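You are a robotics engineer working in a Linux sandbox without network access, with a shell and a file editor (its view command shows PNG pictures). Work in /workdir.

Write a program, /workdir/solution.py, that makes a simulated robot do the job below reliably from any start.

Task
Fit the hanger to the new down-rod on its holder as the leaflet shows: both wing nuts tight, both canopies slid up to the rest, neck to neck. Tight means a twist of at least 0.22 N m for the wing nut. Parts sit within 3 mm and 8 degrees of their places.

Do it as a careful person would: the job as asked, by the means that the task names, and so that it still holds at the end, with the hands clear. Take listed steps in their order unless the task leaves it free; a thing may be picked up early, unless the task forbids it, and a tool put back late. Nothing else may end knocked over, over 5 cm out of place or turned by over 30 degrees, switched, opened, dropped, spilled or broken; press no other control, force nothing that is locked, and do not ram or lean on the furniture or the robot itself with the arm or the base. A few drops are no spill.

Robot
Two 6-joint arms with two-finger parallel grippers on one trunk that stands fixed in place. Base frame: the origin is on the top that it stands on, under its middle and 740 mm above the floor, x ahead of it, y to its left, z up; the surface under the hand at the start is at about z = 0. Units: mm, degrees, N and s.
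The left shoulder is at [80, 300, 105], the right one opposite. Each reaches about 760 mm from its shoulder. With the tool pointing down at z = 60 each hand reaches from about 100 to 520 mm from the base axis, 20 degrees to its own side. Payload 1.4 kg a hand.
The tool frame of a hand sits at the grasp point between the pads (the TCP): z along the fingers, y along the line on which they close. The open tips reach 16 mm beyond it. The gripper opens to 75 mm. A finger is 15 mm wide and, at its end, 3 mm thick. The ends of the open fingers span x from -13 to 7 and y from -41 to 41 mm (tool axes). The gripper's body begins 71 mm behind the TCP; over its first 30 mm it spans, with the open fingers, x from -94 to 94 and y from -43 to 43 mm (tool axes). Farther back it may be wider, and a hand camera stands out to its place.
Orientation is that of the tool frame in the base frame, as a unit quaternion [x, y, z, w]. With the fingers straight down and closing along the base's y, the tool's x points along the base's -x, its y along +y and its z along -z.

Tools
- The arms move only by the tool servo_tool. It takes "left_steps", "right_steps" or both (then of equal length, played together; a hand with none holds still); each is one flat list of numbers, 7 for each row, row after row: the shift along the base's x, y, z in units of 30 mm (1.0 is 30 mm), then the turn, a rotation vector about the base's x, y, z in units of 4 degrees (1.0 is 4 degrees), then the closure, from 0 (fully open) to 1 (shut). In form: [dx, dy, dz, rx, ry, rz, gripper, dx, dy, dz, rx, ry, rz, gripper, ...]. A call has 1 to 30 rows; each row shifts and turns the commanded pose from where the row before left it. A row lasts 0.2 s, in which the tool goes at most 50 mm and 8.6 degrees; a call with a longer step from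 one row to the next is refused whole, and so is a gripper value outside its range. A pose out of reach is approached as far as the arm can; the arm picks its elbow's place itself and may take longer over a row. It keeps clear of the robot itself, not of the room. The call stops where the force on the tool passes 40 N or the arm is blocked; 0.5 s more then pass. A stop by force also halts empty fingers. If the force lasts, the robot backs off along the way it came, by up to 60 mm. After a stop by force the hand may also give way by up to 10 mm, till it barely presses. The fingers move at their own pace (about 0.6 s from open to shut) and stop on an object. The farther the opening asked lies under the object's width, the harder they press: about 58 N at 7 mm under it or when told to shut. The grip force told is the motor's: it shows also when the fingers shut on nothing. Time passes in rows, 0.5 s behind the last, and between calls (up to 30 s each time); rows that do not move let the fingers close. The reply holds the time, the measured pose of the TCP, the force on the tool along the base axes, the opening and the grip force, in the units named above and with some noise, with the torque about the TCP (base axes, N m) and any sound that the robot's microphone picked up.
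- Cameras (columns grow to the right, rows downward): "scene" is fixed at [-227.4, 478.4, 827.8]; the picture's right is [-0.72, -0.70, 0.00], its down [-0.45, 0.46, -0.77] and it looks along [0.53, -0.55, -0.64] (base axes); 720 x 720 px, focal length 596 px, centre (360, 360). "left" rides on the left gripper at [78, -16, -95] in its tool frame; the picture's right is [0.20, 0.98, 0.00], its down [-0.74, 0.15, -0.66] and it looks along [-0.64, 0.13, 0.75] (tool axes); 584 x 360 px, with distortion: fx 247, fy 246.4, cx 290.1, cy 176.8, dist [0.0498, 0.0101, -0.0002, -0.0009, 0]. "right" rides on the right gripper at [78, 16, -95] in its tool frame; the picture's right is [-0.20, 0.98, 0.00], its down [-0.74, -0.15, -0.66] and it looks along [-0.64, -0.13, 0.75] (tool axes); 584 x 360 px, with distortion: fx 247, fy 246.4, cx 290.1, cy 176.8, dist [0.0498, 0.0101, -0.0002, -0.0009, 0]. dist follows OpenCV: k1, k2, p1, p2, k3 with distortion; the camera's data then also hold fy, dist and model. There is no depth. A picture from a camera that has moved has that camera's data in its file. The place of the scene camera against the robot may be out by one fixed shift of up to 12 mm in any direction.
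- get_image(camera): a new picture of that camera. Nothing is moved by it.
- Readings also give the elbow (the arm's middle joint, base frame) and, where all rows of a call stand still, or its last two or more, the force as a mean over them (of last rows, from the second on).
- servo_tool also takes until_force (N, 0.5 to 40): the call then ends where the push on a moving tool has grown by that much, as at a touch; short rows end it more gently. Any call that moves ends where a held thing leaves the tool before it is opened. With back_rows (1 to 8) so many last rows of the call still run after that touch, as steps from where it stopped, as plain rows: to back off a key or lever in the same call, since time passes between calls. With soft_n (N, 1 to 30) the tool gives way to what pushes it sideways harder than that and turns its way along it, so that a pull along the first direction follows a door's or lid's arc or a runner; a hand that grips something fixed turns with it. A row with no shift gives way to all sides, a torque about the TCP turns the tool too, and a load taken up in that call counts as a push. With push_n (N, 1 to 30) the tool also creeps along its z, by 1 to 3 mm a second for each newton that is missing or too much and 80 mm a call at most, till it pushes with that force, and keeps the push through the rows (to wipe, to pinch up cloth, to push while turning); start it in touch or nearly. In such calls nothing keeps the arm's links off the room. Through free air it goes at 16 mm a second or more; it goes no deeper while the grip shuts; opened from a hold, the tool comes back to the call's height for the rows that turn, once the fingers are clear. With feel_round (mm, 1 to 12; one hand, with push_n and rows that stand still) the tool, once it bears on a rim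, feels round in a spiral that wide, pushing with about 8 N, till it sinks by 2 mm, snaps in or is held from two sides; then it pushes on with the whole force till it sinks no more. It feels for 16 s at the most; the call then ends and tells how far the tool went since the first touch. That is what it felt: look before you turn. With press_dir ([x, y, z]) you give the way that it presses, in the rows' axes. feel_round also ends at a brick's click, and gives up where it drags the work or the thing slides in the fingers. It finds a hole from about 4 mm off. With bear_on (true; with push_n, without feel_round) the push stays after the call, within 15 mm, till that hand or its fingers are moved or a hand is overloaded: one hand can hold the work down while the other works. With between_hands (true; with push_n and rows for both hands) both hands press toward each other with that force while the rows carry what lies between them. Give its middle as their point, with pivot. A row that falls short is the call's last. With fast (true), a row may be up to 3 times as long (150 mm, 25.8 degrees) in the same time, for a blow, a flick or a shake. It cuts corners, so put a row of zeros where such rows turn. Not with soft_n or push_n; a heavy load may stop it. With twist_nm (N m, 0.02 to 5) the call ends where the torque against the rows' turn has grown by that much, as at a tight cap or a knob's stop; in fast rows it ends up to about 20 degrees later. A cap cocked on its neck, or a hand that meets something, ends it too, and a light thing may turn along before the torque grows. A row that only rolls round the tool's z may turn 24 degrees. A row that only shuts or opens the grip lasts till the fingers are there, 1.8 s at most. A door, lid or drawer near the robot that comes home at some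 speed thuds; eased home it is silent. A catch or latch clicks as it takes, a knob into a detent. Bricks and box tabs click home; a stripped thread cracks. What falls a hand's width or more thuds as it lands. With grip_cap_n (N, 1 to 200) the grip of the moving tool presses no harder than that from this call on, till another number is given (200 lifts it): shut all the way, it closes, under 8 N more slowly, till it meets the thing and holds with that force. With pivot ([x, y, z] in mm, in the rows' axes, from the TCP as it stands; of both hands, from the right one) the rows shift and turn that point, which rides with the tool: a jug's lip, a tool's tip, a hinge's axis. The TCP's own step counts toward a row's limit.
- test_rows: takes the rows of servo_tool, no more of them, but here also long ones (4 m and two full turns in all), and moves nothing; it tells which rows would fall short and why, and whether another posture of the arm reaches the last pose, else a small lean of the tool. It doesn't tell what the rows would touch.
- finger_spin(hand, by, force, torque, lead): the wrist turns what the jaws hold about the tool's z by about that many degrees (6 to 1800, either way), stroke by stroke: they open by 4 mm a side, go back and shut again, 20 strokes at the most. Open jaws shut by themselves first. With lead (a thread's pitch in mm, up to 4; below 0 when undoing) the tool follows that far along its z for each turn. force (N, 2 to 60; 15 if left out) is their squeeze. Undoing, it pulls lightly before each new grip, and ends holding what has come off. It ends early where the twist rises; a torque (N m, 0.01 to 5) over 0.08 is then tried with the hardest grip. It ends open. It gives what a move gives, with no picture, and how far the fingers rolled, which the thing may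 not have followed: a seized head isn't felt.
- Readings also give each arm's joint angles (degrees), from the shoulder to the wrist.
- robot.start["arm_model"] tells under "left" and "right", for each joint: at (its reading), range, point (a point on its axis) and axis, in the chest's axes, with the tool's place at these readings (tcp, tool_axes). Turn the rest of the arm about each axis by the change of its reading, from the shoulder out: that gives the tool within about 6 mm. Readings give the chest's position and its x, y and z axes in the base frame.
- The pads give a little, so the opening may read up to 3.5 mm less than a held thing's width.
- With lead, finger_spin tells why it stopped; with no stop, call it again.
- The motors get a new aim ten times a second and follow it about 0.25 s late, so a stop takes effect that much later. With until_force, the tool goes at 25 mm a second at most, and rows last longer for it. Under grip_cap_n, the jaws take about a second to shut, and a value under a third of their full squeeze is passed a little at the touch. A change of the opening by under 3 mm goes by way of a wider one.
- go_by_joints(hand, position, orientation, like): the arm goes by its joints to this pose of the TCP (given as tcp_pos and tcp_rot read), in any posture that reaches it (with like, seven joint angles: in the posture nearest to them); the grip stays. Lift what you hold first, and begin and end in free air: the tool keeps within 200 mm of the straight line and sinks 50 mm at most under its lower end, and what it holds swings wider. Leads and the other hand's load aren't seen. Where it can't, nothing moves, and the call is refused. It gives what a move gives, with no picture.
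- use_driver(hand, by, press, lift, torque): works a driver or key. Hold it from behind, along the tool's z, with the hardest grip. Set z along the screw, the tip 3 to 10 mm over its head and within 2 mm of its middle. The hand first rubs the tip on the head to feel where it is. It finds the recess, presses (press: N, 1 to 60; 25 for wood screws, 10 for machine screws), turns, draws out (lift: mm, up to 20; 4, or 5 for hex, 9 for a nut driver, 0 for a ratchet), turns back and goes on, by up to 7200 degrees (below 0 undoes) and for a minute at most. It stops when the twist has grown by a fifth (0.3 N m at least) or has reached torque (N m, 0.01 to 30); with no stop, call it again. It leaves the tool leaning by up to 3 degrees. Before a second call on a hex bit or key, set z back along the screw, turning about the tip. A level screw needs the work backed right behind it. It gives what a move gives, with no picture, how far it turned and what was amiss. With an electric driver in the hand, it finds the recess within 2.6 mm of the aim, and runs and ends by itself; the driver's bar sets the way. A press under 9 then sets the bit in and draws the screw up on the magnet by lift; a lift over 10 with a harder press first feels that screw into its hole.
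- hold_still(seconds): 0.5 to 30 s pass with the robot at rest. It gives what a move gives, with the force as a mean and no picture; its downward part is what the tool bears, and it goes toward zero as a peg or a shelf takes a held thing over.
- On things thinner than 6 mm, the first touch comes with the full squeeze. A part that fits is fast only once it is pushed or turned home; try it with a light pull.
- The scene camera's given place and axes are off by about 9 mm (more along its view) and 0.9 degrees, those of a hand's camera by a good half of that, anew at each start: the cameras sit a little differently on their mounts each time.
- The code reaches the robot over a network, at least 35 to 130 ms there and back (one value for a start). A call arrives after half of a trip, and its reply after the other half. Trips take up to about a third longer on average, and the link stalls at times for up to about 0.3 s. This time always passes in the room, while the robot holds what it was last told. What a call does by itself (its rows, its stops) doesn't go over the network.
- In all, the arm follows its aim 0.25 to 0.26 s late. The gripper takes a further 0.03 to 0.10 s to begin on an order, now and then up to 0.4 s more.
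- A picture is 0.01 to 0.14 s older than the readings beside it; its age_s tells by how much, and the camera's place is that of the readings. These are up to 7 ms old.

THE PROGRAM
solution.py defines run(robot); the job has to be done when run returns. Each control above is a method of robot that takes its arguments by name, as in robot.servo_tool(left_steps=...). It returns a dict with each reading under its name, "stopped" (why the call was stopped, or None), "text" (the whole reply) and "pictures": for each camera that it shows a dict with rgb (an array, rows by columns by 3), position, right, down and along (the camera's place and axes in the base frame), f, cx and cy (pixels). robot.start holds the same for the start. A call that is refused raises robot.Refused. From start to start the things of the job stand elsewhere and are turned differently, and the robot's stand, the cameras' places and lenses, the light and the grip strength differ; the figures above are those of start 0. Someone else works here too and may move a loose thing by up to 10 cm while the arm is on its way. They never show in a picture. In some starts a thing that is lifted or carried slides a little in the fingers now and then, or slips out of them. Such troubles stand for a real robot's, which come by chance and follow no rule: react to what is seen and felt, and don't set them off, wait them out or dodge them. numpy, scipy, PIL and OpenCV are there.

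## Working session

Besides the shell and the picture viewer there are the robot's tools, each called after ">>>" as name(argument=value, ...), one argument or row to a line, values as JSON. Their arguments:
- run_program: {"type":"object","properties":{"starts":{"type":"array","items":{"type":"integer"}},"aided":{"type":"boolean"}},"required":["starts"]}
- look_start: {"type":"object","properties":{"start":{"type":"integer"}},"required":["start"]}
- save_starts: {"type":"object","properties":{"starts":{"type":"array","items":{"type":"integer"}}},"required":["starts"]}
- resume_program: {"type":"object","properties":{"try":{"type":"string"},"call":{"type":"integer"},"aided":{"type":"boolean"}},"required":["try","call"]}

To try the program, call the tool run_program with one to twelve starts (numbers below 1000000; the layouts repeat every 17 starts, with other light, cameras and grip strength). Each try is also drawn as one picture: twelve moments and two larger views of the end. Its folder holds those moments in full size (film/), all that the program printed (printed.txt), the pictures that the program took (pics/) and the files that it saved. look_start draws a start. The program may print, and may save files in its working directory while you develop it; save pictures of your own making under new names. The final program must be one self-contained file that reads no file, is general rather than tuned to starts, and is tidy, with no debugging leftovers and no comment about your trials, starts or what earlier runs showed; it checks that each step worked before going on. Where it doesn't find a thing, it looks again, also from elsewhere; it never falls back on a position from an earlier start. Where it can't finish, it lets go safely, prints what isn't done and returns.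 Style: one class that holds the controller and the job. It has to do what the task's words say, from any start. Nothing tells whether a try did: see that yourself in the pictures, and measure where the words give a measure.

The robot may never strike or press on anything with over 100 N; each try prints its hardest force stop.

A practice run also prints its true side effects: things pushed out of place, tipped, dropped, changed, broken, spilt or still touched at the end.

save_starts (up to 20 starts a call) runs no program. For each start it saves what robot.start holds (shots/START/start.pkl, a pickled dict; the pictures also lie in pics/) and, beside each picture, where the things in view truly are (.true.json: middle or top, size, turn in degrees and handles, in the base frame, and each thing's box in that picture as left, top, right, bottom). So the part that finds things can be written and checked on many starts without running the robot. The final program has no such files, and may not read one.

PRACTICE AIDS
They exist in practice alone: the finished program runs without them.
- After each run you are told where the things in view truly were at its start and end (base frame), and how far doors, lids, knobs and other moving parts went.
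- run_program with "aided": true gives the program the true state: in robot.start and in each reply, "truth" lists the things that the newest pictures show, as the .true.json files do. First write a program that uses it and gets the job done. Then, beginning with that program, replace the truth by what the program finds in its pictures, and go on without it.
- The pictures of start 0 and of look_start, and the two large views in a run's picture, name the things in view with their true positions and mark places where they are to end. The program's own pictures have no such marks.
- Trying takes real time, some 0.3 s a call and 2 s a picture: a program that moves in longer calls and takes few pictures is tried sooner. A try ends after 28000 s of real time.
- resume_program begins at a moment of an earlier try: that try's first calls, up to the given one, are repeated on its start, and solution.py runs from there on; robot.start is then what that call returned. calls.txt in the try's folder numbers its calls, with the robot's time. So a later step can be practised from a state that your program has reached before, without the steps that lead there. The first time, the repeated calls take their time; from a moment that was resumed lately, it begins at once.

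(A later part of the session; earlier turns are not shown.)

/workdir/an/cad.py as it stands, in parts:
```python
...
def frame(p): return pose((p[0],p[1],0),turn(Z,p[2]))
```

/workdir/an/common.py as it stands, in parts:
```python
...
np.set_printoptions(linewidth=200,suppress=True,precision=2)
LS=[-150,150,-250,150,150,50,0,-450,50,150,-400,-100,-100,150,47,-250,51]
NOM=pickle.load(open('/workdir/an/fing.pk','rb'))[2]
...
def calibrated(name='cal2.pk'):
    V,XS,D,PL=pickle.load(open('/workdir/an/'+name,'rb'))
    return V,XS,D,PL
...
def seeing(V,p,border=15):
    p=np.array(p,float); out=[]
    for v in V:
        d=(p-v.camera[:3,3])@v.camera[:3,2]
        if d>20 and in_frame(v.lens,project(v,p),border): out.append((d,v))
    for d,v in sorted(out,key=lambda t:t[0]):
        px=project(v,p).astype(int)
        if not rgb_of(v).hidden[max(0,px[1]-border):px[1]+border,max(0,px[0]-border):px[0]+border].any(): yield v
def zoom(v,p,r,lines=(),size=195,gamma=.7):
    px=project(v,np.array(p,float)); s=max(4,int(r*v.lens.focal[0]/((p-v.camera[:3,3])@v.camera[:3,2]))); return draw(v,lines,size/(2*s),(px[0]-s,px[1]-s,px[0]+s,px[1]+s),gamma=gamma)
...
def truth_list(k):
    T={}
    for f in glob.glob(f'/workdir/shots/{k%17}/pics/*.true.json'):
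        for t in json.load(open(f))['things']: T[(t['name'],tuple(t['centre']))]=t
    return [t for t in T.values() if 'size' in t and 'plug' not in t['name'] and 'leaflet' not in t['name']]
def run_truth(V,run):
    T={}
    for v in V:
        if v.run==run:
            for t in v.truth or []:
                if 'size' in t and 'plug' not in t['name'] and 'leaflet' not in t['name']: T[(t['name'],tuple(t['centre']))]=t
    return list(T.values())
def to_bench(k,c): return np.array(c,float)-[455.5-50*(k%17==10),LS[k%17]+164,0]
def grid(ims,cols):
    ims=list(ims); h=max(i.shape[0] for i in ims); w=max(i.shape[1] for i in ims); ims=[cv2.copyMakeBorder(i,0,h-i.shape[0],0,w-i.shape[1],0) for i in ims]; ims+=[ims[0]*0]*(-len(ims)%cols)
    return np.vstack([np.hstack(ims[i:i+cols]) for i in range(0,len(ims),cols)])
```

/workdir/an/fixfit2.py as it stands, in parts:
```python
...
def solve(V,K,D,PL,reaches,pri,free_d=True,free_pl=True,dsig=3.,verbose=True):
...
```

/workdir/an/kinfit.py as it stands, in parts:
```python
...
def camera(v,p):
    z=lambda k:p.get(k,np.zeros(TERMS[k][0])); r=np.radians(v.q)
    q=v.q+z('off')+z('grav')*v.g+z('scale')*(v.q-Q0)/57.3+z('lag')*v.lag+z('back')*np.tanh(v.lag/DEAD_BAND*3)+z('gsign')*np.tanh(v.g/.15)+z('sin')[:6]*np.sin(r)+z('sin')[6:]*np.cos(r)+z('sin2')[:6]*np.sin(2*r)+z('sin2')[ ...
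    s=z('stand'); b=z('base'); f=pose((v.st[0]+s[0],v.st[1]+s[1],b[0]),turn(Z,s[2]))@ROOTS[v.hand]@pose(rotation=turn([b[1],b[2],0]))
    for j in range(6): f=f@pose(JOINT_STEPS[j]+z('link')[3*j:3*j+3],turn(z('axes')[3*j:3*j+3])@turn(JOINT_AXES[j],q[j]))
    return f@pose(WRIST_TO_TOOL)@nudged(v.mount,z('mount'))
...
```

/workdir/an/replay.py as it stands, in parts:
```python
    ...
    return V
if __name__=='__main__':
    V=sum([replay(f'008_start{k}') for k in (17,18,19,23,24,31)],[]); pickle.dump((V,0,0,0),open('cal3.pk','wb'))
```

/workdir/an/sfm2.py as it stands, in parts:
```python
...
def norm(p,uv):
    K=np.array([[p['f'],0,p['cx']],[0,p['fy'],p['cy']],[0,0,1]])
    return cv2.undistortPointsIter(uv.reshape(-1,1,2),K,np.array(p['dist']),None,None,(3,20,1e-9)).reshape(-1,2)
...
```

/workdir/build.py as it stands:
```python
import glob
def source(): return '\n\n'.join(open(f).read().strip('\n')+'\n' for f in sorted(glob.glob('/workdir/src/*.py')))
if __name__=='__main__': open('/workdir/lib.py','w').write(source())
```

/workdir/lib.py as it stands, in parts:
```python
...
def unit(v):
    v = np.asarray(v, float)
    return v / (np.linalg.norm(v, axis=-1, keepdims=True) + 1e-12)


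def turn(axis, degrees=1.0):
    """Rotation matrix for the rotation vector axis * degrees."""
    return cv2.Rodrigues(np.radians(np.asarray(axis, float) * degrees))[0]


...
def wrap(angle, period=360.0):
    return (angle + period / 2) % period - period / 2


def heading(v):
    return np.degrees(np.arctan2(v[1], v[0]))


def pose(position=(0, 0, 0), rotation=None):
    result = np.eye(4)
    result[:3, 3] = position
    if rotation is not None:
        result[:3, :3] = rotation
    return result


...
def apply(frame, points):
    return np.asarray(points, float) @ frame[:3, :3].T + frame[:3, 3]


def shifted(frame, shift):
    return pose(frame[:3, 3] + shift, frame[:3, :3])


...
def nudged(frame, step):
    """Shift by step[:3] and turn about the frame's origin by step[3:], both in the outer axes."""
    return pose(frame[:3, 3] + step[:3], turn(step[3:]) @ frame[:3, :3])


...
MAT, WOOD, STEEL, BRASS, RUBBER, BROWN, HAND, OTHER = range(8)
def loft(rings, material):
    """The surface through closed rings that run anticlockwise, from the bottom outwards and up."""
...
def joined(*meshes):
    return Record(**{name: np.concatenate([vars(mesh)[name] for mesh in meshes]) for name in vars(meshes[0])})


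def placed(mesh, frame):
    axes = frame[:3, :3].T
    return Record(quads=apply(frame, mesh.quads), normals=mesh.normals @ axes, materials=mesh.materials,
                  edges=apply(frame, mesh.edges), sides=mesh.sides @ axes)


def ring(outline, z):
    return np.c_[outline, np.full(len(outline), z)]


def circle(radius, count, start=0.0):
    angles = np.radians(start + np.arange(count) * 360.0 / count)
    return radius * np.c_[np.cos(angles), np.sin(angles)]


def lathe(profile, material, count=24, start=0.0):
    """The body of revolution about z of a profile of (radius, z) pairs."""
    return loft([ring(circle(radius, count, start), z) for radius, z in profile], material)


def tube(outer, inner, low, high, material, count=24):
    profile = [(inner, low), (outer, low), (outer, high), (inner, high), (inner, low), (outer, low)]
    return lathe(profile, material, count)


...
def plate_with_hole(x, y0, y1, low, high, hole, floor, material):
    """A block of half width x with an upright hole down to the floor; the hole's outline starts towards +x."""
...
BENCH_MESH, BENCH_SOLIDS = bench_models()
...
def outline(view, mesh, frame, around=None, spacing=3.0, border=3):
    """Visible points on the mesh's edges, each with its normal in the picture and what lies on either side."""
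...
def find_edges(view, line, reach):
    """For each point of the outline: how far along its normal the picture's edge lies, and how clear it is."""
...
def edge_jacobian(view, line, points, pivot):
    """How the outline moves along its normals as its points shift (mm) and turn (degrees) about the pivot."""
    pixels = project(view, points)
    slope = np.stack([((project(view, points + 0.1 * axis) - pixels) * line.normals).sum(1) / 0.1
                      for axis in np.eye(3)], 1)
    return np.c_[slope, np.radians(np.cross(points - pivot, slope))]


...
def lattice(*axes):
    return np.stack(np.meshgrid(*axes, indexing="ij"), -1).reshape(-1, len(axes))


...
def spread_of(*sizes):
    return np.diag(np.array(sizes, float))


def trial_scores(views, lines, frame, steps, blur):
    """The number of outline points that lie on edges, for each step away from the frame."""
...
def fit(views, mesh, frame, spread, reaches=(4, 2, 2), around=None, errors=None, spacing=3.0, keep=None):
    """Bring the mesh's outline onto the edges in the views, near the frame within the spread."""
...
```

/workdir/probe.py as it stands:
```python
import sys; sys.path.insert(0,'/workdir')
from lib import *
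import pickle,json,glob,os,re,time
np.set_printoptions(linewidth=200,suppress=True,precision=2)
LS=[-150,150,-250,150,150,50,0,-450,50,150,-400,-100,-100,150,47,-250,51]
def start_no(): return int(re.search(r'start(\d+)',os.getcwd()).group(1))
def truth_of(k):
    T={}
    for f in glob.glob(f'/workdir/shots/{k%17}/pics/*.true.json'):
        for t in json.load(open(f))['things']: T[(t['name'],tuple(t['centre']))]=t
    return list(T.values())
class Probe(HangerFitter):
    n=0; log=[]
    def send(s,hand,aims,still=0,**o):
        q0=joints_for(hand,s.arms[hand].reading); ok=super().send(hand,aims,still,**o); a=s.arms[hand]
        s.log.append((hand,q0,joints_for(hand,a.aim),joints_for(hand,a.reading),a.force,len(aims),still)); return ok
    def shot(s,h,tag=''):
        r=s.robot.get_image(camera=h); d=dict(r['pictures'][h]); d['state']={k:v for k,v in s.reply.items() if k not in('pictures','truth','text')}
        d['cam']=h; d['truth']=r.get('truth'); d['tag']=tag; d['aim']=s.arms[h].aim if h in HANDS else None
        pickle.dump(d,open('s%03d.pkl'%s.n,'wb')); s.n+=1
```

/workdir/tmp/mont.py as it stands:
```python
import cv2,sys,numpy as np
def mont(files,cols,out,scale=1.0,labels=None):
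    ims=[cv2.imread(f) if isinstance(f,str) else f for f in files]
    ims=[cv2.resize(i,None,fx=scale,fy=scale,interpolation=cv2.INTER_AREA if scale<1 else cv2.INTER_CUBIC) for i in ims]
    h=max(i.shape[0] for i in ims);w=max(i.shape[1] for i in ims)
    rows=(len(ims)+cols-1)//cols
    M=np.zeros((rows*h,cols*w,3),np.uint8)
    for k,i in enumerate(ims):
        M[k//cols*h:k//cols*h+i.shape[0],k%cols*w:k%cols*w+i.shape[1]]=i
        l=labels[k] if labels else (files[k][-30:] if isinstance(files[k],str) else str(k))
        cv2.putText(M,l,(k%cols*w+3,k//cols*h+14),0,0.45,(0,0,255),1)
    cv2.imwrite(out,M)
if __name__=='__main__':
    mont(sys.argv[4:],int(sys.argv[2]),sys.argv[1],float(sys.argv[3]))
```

View /workdir/tmp/a.png

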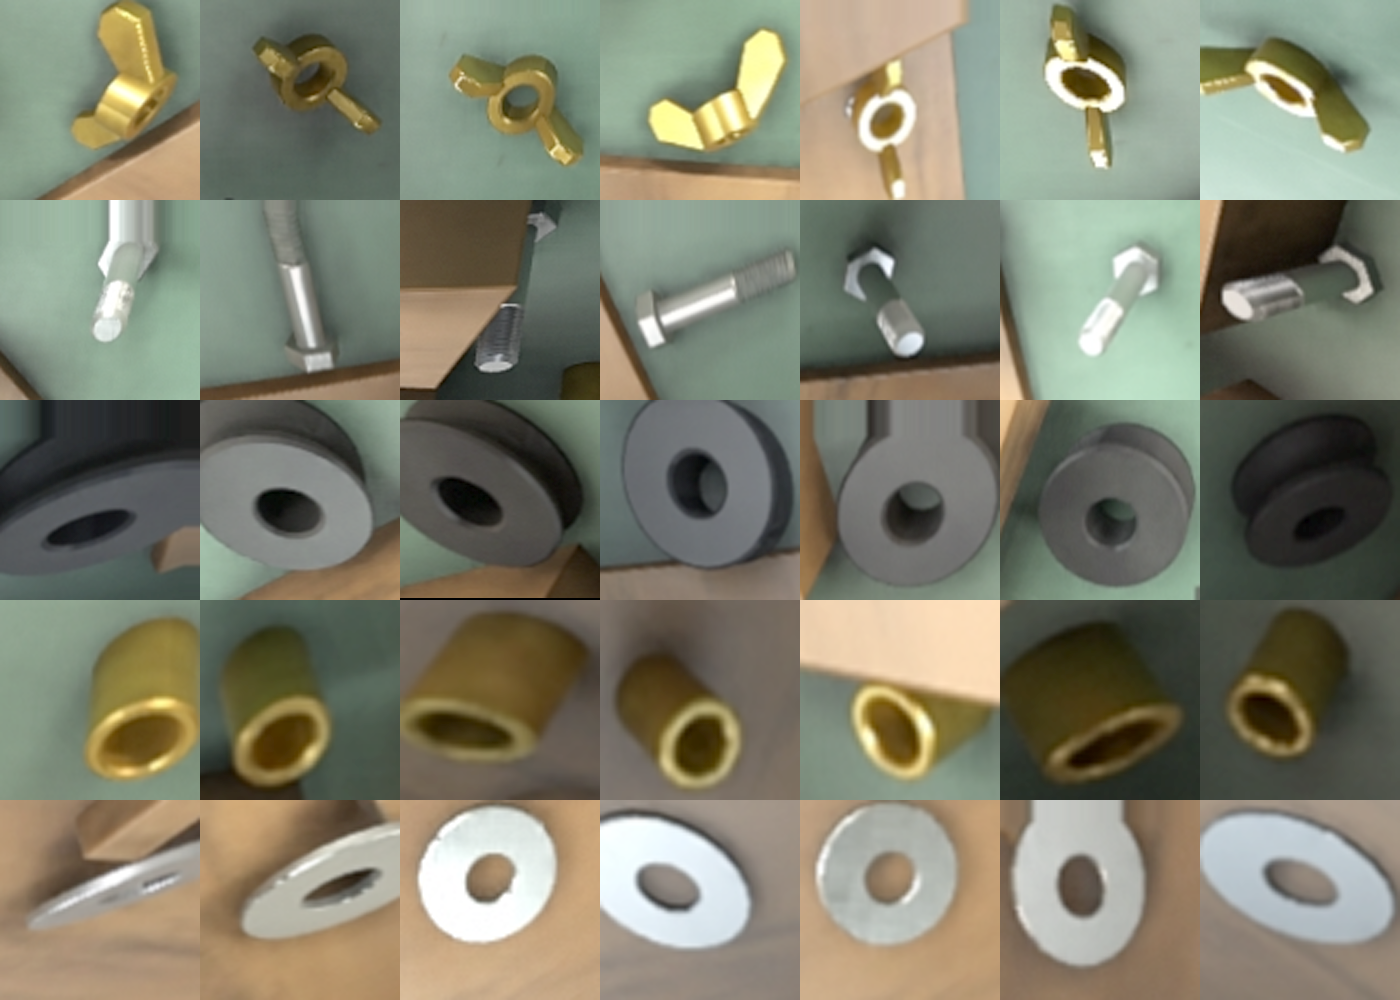

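```bash
cd /workdir/an && cat > z.py <<'E'
from common import *
V=calibrated('cal3.pk')[0]; ims=[]
for name,r in (('hanger strap',55),('new canopy',58),('lying',58),('new down-rod',40)):
    row=[]
    for k in (17,18,19,23,24,31):
        run=f'008_start{k}'; W=[v for v in V if v.run==run and v.anchored]
        for t in run_truth(V,run):
            if t['name']==name or (name=='lying' and 'canopy' in t['name'] and abs(t['tilt']-90)>5):
                p=to_bench(k,t['centre']); P=[p]
                if 'rod' in name: P=[p+turn(Z,t['yaw'])[:,0]*s for s in (-130,130)]
                for p in P: row+=[(float((p-v.camera[:3,3])@v.camera[:3,2]),v,p) for v in islice(seeing(W,p,45),3 if name=='lying' else 1)]
    row.sort(key=lambda t:t[0]); row=[zoom(v,p,r,size=240) for d,v,p in row[:6]]; ims+=row+[row[0]*0]*(6-len(row))
cv2.imwrite('/workdir/tmp/a.png',grid(ims,6))
for k in range(17):
    print(k,[(t['name'][4:8],t['yaw'],t['tilt'],t['foot_top_z']) for t in truth_list(k) if 'rod' in t['name'] or 'canopy' in t['name']])
E
python z.py
```

```text
0 [('down', 81.0, 0, [0.0, 19.0]), ('cano', 11.0, 90, [0.0, 52.0])]
1 [('down', 75.0, 0, [0.0, 19.0]), ('cano', -67.0, 90, [0.0, 52.0]), ('cano', -59.0, 90, [0.0, 52.0])]
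2 [('down', -87.0, 0, [0.0, 19.0]), ('cano', -98.0, 90, [0.0, 52.0]), ('cano', 93.0, 90, [0.0, 52.0])]
3 [('down', -26.0, 0, [0.0, 19.0]), ('cano', -98.0, 90, [0.0, 52.0]), ('cano', 134.0, 103, [-30.0, 81.0])]
4 [('down', 117.0, 0, [0.0, 19.0]), ('cano', 28.0, 90, [0.0, 52.0]), ('cano', 100.0, 90, [0.0, 52.0])]
5 [('down', 114.0, 0, [0.0, 19.0]), ('cano', -4.0, 90, [0.0, 52.0]), ('cano', -150.0, 90, [0.0, 52.0])]
6 [('down', 105.0, 0, [0.0, 19.0]), ('cano', 97.0, 53, [-36.0, 87.0]), ('cano', -60.0, 90, [0.0, 52.0])]
7 [('down', 61.0, 0, [0.0, 19.0]), ('cano', 129.0, 90, [0.0, 52.0]), ('cano', 101.0, 90, [0.0, 52.0])]
8 [('down', 85.0, 0, [0.0, 19.0]), ('cano', -44.0, 53, [-36.0, 87.0]), ('cano', 22.0, 90, [0.0, 52.0])]
9 [('down', -104.0, 0, [0.0, 19.0]), ('cano', -145.0, 35, [-30.0, 81.0]), ('cano', -108.0, 90, [0.0, 52.0])]
10 [('down', -59.0, 0, [0.0, 19.0]), ('cano', 34.0, 90, [0.0, 52.0]), ('cano', 3.0, 53, [-36.0, 87.0])]
11 [('down', -6.0, 0, [0.0, 19.0]), ('cano', 99.0, 90, [0.0, 52.0]), ('cano', 64.0, 90, [0.0, 52.0])]
12 [('down', 16.0, 1, [0.0, 23.0]), ('cano', 160.0, 90, [0.0, 52.0]), ('cano', 60.0, 35, [-30.0, 81.0])]
13 [('down', -57.0, 0, [0.0, 19.0]), ('cano', 78.0, 90, [0.0, 52.0]), ('cano', -9.0, 90, [0.0, 52.0])]
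14 [('down', -94.0, 0, [0.0, 19.0]), ('cano', 69.0, 90, [0.0, 52.0]), ('cano', -32.0, 90, [0.0, 52.0])]
15 [('down', -180.0, 1, [0.0, 23.0]), ('cano', -84.0, 90, [0.0, 52.0]), ('cano', 158.0, 90, [0.0, 52.0])]
16 [('down', -19.0, 1, [0.0, 22.0]), ('cano', 34.0, 90, [0.0, 52.0]), ('cano', -62.0, 90, [0.0, 52.0])]
```

View /workdir/tmp/a.png

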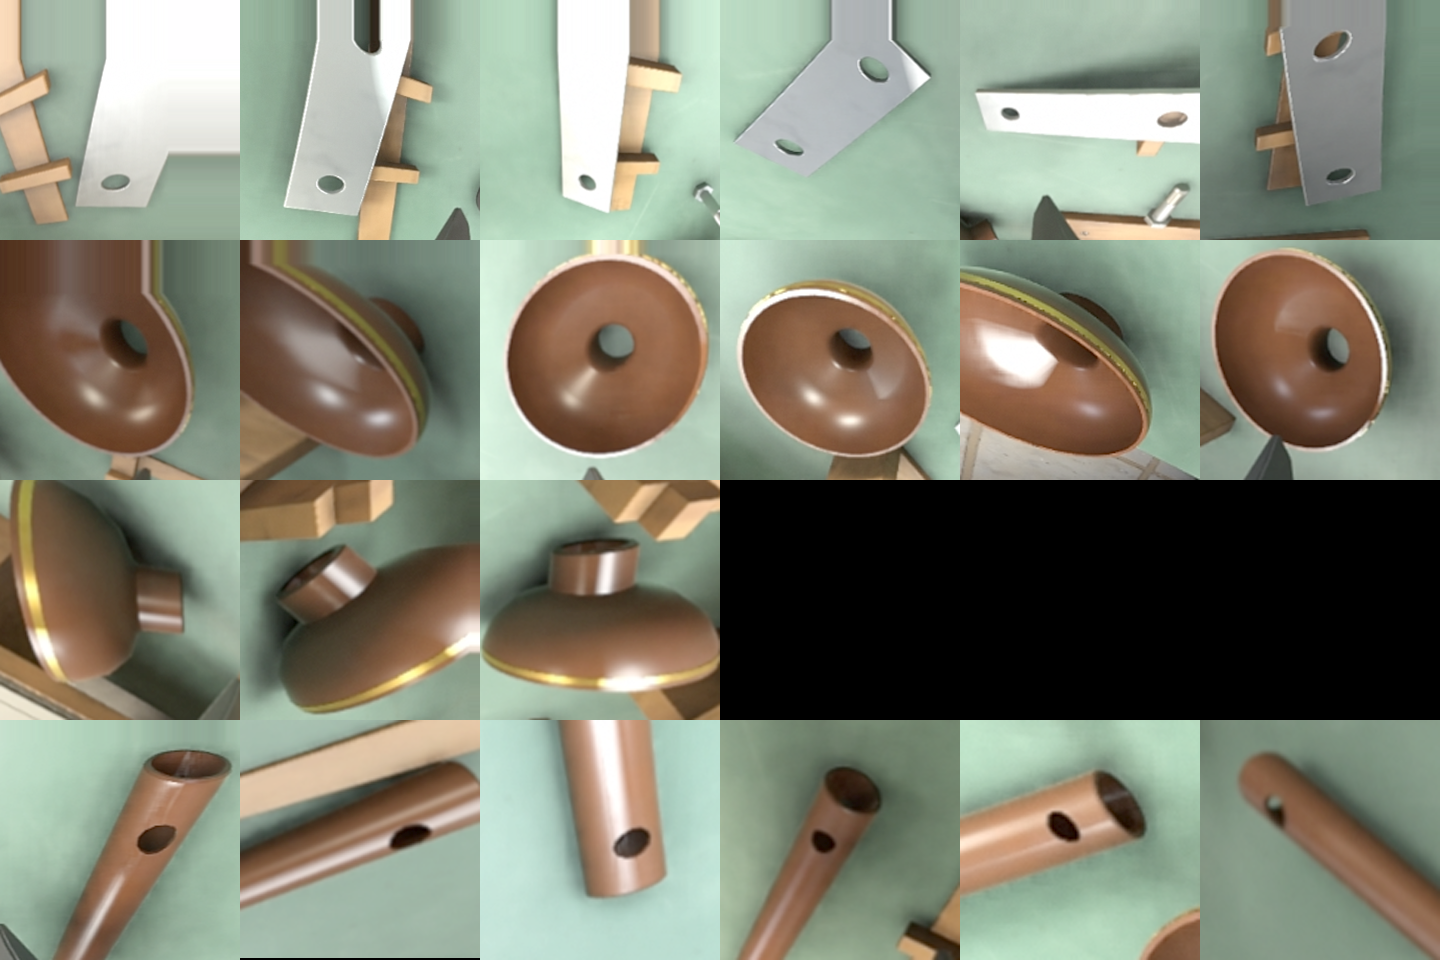

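```bash
cd /workdir/an && cat > dims.py <<'E'
from common import *
def bolt(p): return joined(lathe([(0,0),(p[0],0),(p[0],p[1]),(0,p[1])],STEEL,6),lathe([(p[2],p[1]),(p[2],p[3]-p[4]),(p[2]-p[4],p[3]),(0,p[3])],STEEL,16))
def bush(p): return tube(p[0],p[1],0,p[2],BRASS)
def washer(p): return tube(p[0],p[1],0,p[2],STEEL)
def reel(p):
    R,r,H,f,g=p; return lathe([(r,0),(R,0),(R,f),(g,H/2-2),(g,H/2+2),(R,H-f),(R,H),(r,H),(r,0),(R,0)],RUBBER,32)
def nut(p):
    R,r,H,t=p[:4]; W=p[4:].reshape(-1,2); ms=[tube(R,r,0,H,BRASS,20)]
    m=loft([ring(W*0+W.mean(0),-t),ring(W,-t),ring(W,t),ring(W*0+W.mean(0),t)],BRASS)
    return joined(ms[0],*[placed(m,pose(rotation=turn(Z,a)@turn(X,90))) for a in (0,180)])
def strap(p):
    L,Wd,T,a,ra,b,rb,sa,sb=p
    ms=[plate_with_hole(Wd,lo,hi,0,T,circle(r,20)*[1,s]+[0,c],0,STEEL) for lo,hi,c,r,s in ((-L,0,-a,ra,sa),(0,L,b,rb,sb))]
    return placed(joined(*ms),pose(rotation=turn(Z,-90)))
ZS=np.array([1.5,4,8,13,19,25,31])
def canopy(p):
    rn,hn,ri,hi,H,R,Ri=p[:7]; rs=p[7:]; out=[(r,hn+z) for r,z in zip(rs,ZS)]
    inner=[(r-2,z+1.5) for r,z in out[2:]][::-1]
    return lathe([(ri,0),(rn,0),(rn,hn),*out,(R,H),(Ri,H),*inner,(ri,hi),(ri,0),(rn,0)],BROWN,32)
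def rod(p):
    R,r,L,a,ra,b,rb=p; ms=[placed(tube(R,r,-L,L,BROWN,24),pose(rotation=turn(Y,90)))]
    for c,h in ((-a,ra),(b,rb)):
        o=circle(h,16); rim=np.c_[o+[c,0],np.sqrt(R*R-o[:,1]**2)]; top=rim*0+[c,0,R+.3]
        m=loft([rim+[0,0,.05],top],OTHER); m.edges=np.stack([rim,np.roll(rim,-1,0)],1); n=unit(m.edges.mean(1)*[0,1,1]); i=unit(top-m.edges.mean(1))
        m.sides=np.stack([unit(n+.35*i),unit(n-.35*i)],1); ms+=[m,placed(m,pose(rotation=turn(X,180)))]
    return joined(*ms)
PARTS={'hanger bolt':(bolt,[7.5,5.3,4,42,.6],21),'brass bush':(bush,[6.5,4.4,19],9.5),'wide washer':(washer,[12,4.3,2],1),'rubber reel':(reel,[20,7,18,2.5,15],9),
 'wing nut':(nut,[7.5,4,8,2, 6,1.5, 16,8, 19.5,14, 17.5,18, 12.5,17.5, 6,8],9),'hanger strap':(strap,[47,13,3,32,4.6,32,4.7,1,1],1.5),
 'new canopy':(canopy,[13.5,15,10.5,18,52,40,38, 19,24,29,33.5,37,39,40],26),'new down-rod':(rod,[9.5,8,150,135,4.5,135,4.5],0)}
def instances(V,name,mesh,mid,runs=(17,18,19,23,24,31)):
    out=[]
    for k in runs:
        run=f'008_start{k}'; W=[v for v in V if v.run==run and v.anchored and v.found.share>.55]
        for t in run_truth(V,run):
            if t['name']!=name: continue
            c=to_bench(k,t['centre']); R=turn(Z,t['yaw']); plain=t['tilt']==(90 if 'canopy' in name else 0)
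            P=[c]+([c+R[:,0]*s for s in (-130,130)] if 'rod' in name else [])
            U=list({id(v):v for p in P for v in islice(seeing(W,p,12),7 if len(P)==1 else 4)}.values())
            if len(U)<3: continue
            Rs=[R] if plain else [turn(Z,t['yaw']+a)@turn(Y,b) for a in (0,180) for b in (127,125,)] if 'canopy' in name else []
            best=None
            for R in Rs:
                f=pose(c-R[:,2]*mid,R); L=[outline(v,mesh,f,BENCH_MESH) for v in U]; st=lattice(*[np.arange(-21,21.1,1.5)]*2,*[[0]]*4); sc=trial_scores(U,L,f,st,1)
                g=fit(U,mesh,shifted(f,st[sc.argmax(),:3]),spread_of(2,2,.5,.5,.5,2) if plain else spread_of(3,3,3,6,6,6),(4,3,2,2),BENCH_MESH)
                if best is None or g.support>best.support: best=g
            if best is not None:
                out.append(Record(k=k,t=t,views=U,frame=best.frame,share=best.share,plain=plain)); print('  ',k,len(U),round(best.share,2),apply(best.frame,[0,0,mid])-c,round(float(wrap(heading(best.frame[:3,0])-t['yaw'],60 if 'bolt' in name else 180)),1))
    return out
def refine(I,make,p,sig=.7,its=(3,2,2,2)):
    p=np.array(p,float); p0=p.copy(); n=len(p)
    for reach in its:
        M=make(p); D=[(make(p+1e-3*e).edges-M.edges)/1e-3 for e in np.eye(n)]
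        H=np.eye(n)/sig**2; b=(p0-p)/sig**2; keep=[]; sh=[]
        for o in I:
            A=np.diag([.01,.01,3,3,3,.05] if o.plain else [.01]*6); B=np.zeros((6,n)); r=np.zeros(6)
            for v in o.views:
                l=outline(v,M,o.frame,BENCH_MESH,spacing=2)
                if l is None: continue
                off,c=find_edges(v,l,reach); J=edge_jacobian(v,l,apply(o.frame,l.points),o.frame[:3,3])
                Jp=np.stack([((d[l.edge,0]*(1-l.share[:,None])+d[l.edge,1]*l.share[:,None])@o.frame[:3,:3].T*J[:,:3]).sum(1) for d in D],1)
                w=l.weight*c/(1+(off/(reach*.45))**2)**2; F=np.c_[J,Jp,l.normals]; G=(F.T*w)@F; g=F.T@(w*off); K=np.linalg.inv(G[-2:,-2:]+np.eye(2)*3)
                g=g[:-2]-G[:-2,-2:]@K@g[-2:]; G=G[:-2,:-2]-G[:-2,-2:]@K@G[-2:,:-2]
                A+=G[:6,:6]; B+=G[:6,6:]; H+=G[6:,6:]; r+=g[:6]; b+=g[6:]; sh.append((l.weight*c*(np.abs(off)<.9)).sum()/l.weight.sum())
            Ai=np.linalg.inv(A); H-=B.T@Ai@B; b-=B.T@Ai@r; keep.append((Ai,B,r))
        d=np.linalg.solve(H,b); p+=d
        for o,(Ai,B,r) in zip(I,keep): o.frame=nudged(o.frame,Ai@(r-B@d))
    print('dims',p,'\n  sd',np.sqrt(np.diag(np.linalg.inv(H))),'share',np.median(sh).round(2)); return p
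if __name__=='__main__':
    V=calibrated('cal3.pk')[0]; ims=[]
    for name in PARTS:
        if len(sys.argv)>1 and not any(a in name for a in sys.argv[1:]): continue
        make,p,mid=PARTS[name]; print(name); I=[o for o in instances(V,name,make(np.array(p,float)),mid) if o.share>.3]; p=refine(I,make,p,2 if 'nut' in name or 'can' in name else 1); M=make(p)
        S=sorted([(np.linalg.norm(v.camera[:3,3]-o.frame[:3,3]),i,j) for i,o in enumerate(I) for j,v in enumerate(o.views[:3])])[:14:2]
        for d,i,j in S:
            o=I[i]; v=o.views[j]; ims.append(zoom(v,apply(o.frame,[0,0,mid]),np.abs(M.quads-[0,0,mid]).max()*1.35,[outline(v,M,o.frame,BENCH_MESH,spacing=2)],size=200))
        ims+=[ims[0]*0]*(-len(ims)%7)
        pickle.dump([(o.k,o.t,o.frame) for o in I],open('inst_%s.pk'%name.split()[-1],'wb'))
        for v in V: v.rgb=v.hidden=None; v.fields={}
    cv2.imwrite('/workdir/tmp/a.png',grid(ims,7))
E
time python dims.py bolt bush washer reel nut
```

```text
hanger bolt
   17 7 0.58 [-4.37 -0.53 -0.69] -0.3
   17 6 0.47 [-5.36  0.93 -0.36] -0.1
   18 4 0.4 [-4.46 -0.2  -0.21] -0.2
   18 6 0.45 [-4.74  0.27 -0.25] 0.0
   19 7 0.46 [-4.61  0.3  -0.03] -0.4
   19 7 0.51 [-4.93  0.03 -0.41] -0.1
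   23 7 0.41 [-3.62  0.47 -0.02] -0.1
   24 7 0.34 [-3.91  0.44 -0.27] 0.3
   24 7 0.46 [-3.84 -0.03 -0.15] -0.2
   31 7 0.42 [-3.99 -3.81  0.07] 0.3
   31 5 0.38 [-4.69 -1.56 -0.05] 0.1
dims [ 7.43  4.72  3.83 41.81  0.78] 
  sd [0.04 0.1  0.02 0.12 0.06] share 0.49
brass bush
   17 7 0.48 [-2.32 -0.46  0.02] -0.0
   18 7 0.64 [-4.18 -0.3   0.02] -0.1
   19 7 0.66 [-4.35  0.32 -0.44] 0.2
   23 7 0.59 [-5.04  0.17 -0.1 ] 0.1
   24 6 0.65 [-3.91  0.93  0.36] -0.1
   31 7 0.61 [-4.02 -2.74  0.25] 0.1
dims [ 6.38  4.45 17.73] 
  sd [0.02 0.03 0.09] share 0.73
wide washer
   17 7 0.75 [-5.18 -0.1   0.2 ] -0.0
   17 7 0.75 [-4.65  0.12 -0.01] 0.1
   18 7 0.64 [-4.33  0.5   0.05] -0.1
   18 7 0.63 [-4.59  0.94  0.11] -0.1
   19 7 0.8 [-5.    0.1   0.38] 0.1
   23 7 0.88 [-3.97  0.66  0.15] -0.0
   24 7 0.86 [-4.13  0.18  0.19] -0.0
   24 7 0.89 [-3.96 -0.34  0.35] 0.0
   31 7 0.88 [-4.57 -2.69  0.2 ] -0.1
   31 7 0.85 [-4.35 -2.83  0.33] -0.0
dims [11.9   4.45  1.21] 
  sd [0.02 0.02 0.09] share 0.85
rubber reel
   17 7 0.34 [-2.41  1.52  0.37] -0.1
   19 7 0.56 [-4.96 -0.13 -0.44] -0.3
   23 7 0.55 [-4.83  0.47 -0.26] -0.1
   24 7 0.26 [-4.7   0.23  0.17] 0.1
   24 7 0.07 [-3.14  1.38 -0.11] 0.0
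dims [20.1   6.9  16.5   0.41 15.65] 
  sd [0.03 0.04 0.11 0.12 0.16] share 0.54
wing nut
   17 7 0.65 [-4.98  0.18  0.45] 0.9
   17 7 0.63 [-4.48 -0.26  0.43] -0.0
   18 7 0.49 [-2.94 -0.31 -0.14] -0.1
   18 7 0.57 [-3.35 -0.14  0.19] 0.0
   19 7 0.71 [-3.97  0.54  0.5 ] -0.7
   23 7 0.74 [-4.79 -0.39  0.42] -0.1
   23 5 0.63 [-4.5   0.36  0.32] 0.1
   24 7 0.55 [-3.4   0.25  0.35] -0.1
   24 7 0.53 [-4.38 -0.38  0.49] -0.3
   31 7 0.59 [-4.   -2.97  0.59] -0.1
   31 7 0.69 [-4.44 -3.16  0.49] -0.4
dims [ 7.57  4.33  8.29  1.75  7.49  0.79 18.37  8.74 19.23 14.32 17.15 17.38 12.11 16.81  5.92  7.89] 
  sd [0.02 0.03 0.06 0.02 0.37 0.3  0.15 0.18 0.07 0.13 0.06 0.08 0.06 0.08 0.12 0.23] share 0.72
real	0m35.629s
user	0m33.525s
sys	0m2.037s
```

View /workdir/tmp/a.png

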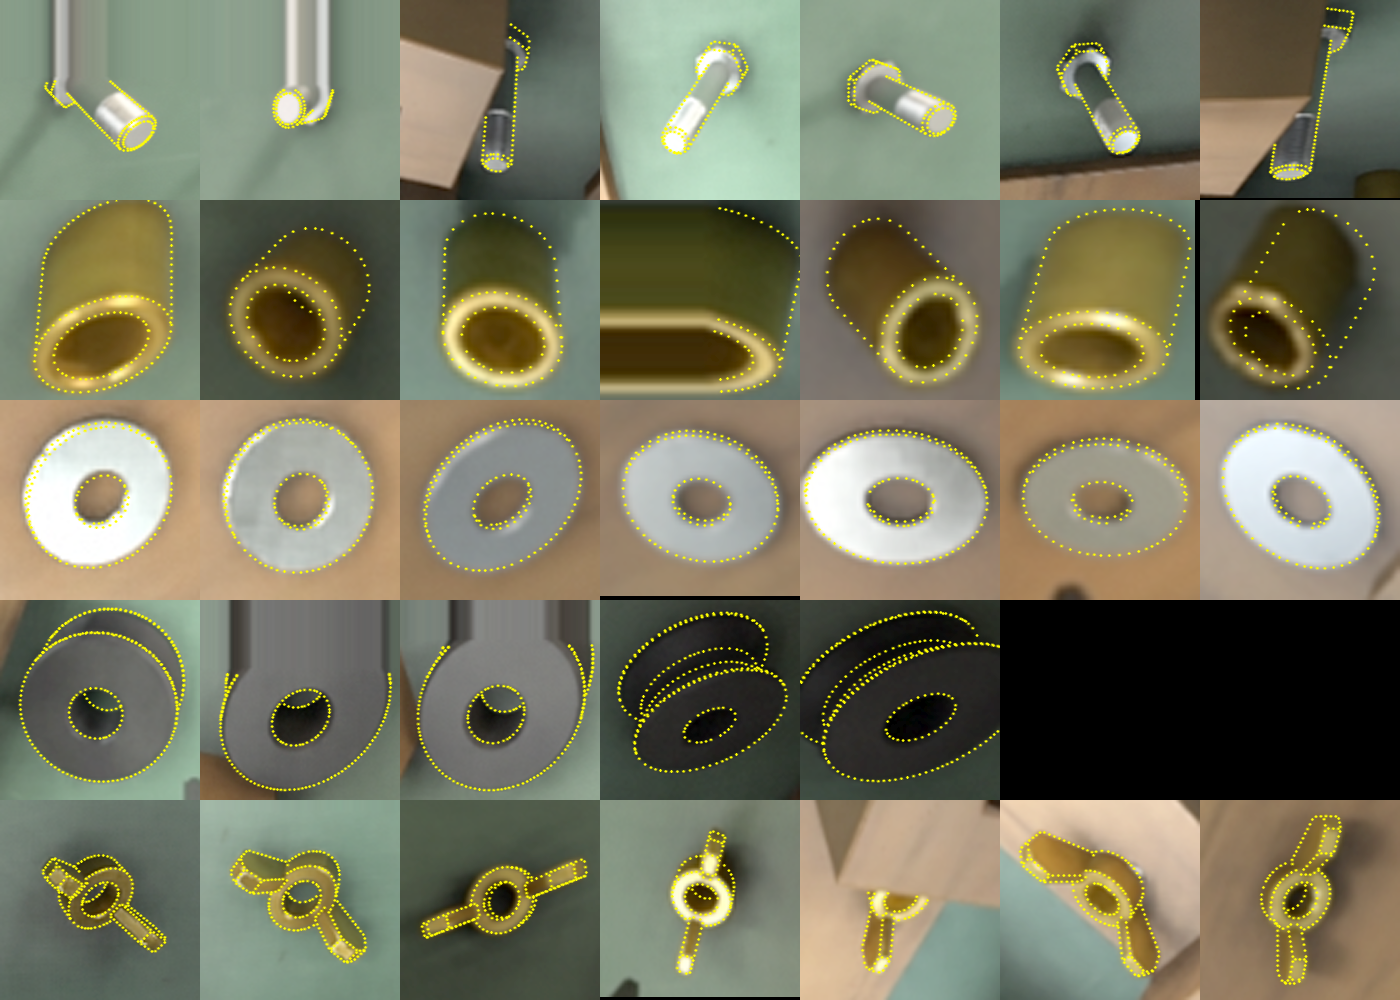

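```bash
cd /workdir/an && sed -i 's/return np.array(c,float)-\[455.5-50\*(k%17==10),LS\[k%17\]+164,0\]/return np.array(c,float)-[460-50*(k%17==10),LS[k%17]+164,0]/; s/150,47,-250,51\]/150,50,-250,50]/' common.py && sed -i 's/150,47,-250,51\]/150,50,-250,50]/' ../probe.py && time python dims.py strap canopy rod
```

```text
hanger strap
   17 7 0.88 [ 0.22  0.31 -0.51] -0.5
   17 7 0.77 [ 0.03 -0.33 -0.77] -0.1
   18 7 0.78 [ 0.19  0.61 -0.42] -0.2
   18 7 0.8 [-0.15  0.15 -0.93] 0.6
   19 7 0.87 [ 0.4  -0.28 -0.37] 0.3
   23 7 0.84 [ 0.08 -0.37 -0.47] -0.1
   24 7 0.83 [-0.3  -0.56 -0.49] 0.4
   24 7 0.84 [-0.56 -0.1  -0.39] 0.1
   31 7 0.85 [-0.43  0.07 -0.53] -0.1
dims [46.93 12.9   2.38 32.03  4.53 32.07  4.54  1.01  1.01] 
  sd [0.03 0.01 0.05 0.04 0.04 0.04 0.04 0.01 0.02] share 0.88
new canopy
   17 7 0.53 [ 0.39 -1.36  0.11] 0.0
   17 5 0.57 [-1.16 -1.61  0.07] 0.1
   18 5 0.47 [-0.4  -2.09 -0.04] -0.2
   18 5 0.51 [ 0.4  -3.16 -0.38] -0.1
   19 7 0.57 [-0.27 -0.01  0.48] 0.4
   19 7 0.28 [-0.46 -0.96 -0.09] -0.1
   23 7 0.13 [22.12  1.93 -0.19] 0.9
   23 4 0.45 [-0.69  0.71  0.34] -0.3
   24 5 0.48 [ 0.39 -0.37 -0.42] 0.0
   24 3 0.57 [-0.32 -2.61 -0.36] -0.0
   31 6 0.25 [ 0.89 -3.08 -0.35] -0.1
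dims [13.56 15.7  10.4  19.67 51.46 40.08 38.39 19.03 21.31 26.82 32.03 36.44 38.59 40.19] 
  sd [0.07 0.31 0.05 0.16 0.09 0.04 0.04 0.44 0.73 0.38 0.28 0.16 0.12 0.07] share 0.61
new down-rod
   17 11 0.72 [-0.64  0.03  0.6 ] -0.3
   18 8 0.73 [0.37 0.19 0.52] -0.1
   19 9 0.92 [ 0.06 -0.81  0.41] 0.1
   23 8 0.86 [-0.54 -0.39  0.54] -0.2
   31 5 0.55 [-0.24 -0.59  1.78] -0.3
dims [  9.28   8.85 150.27 135.19   4.23 135.5    4.17] 
  sd [0.01 0.11 0.09 0.12 0.05 0.11 0.06] share 0.85
real	0m34.692s
user	0m33.361s
sys	0m1.142s
```

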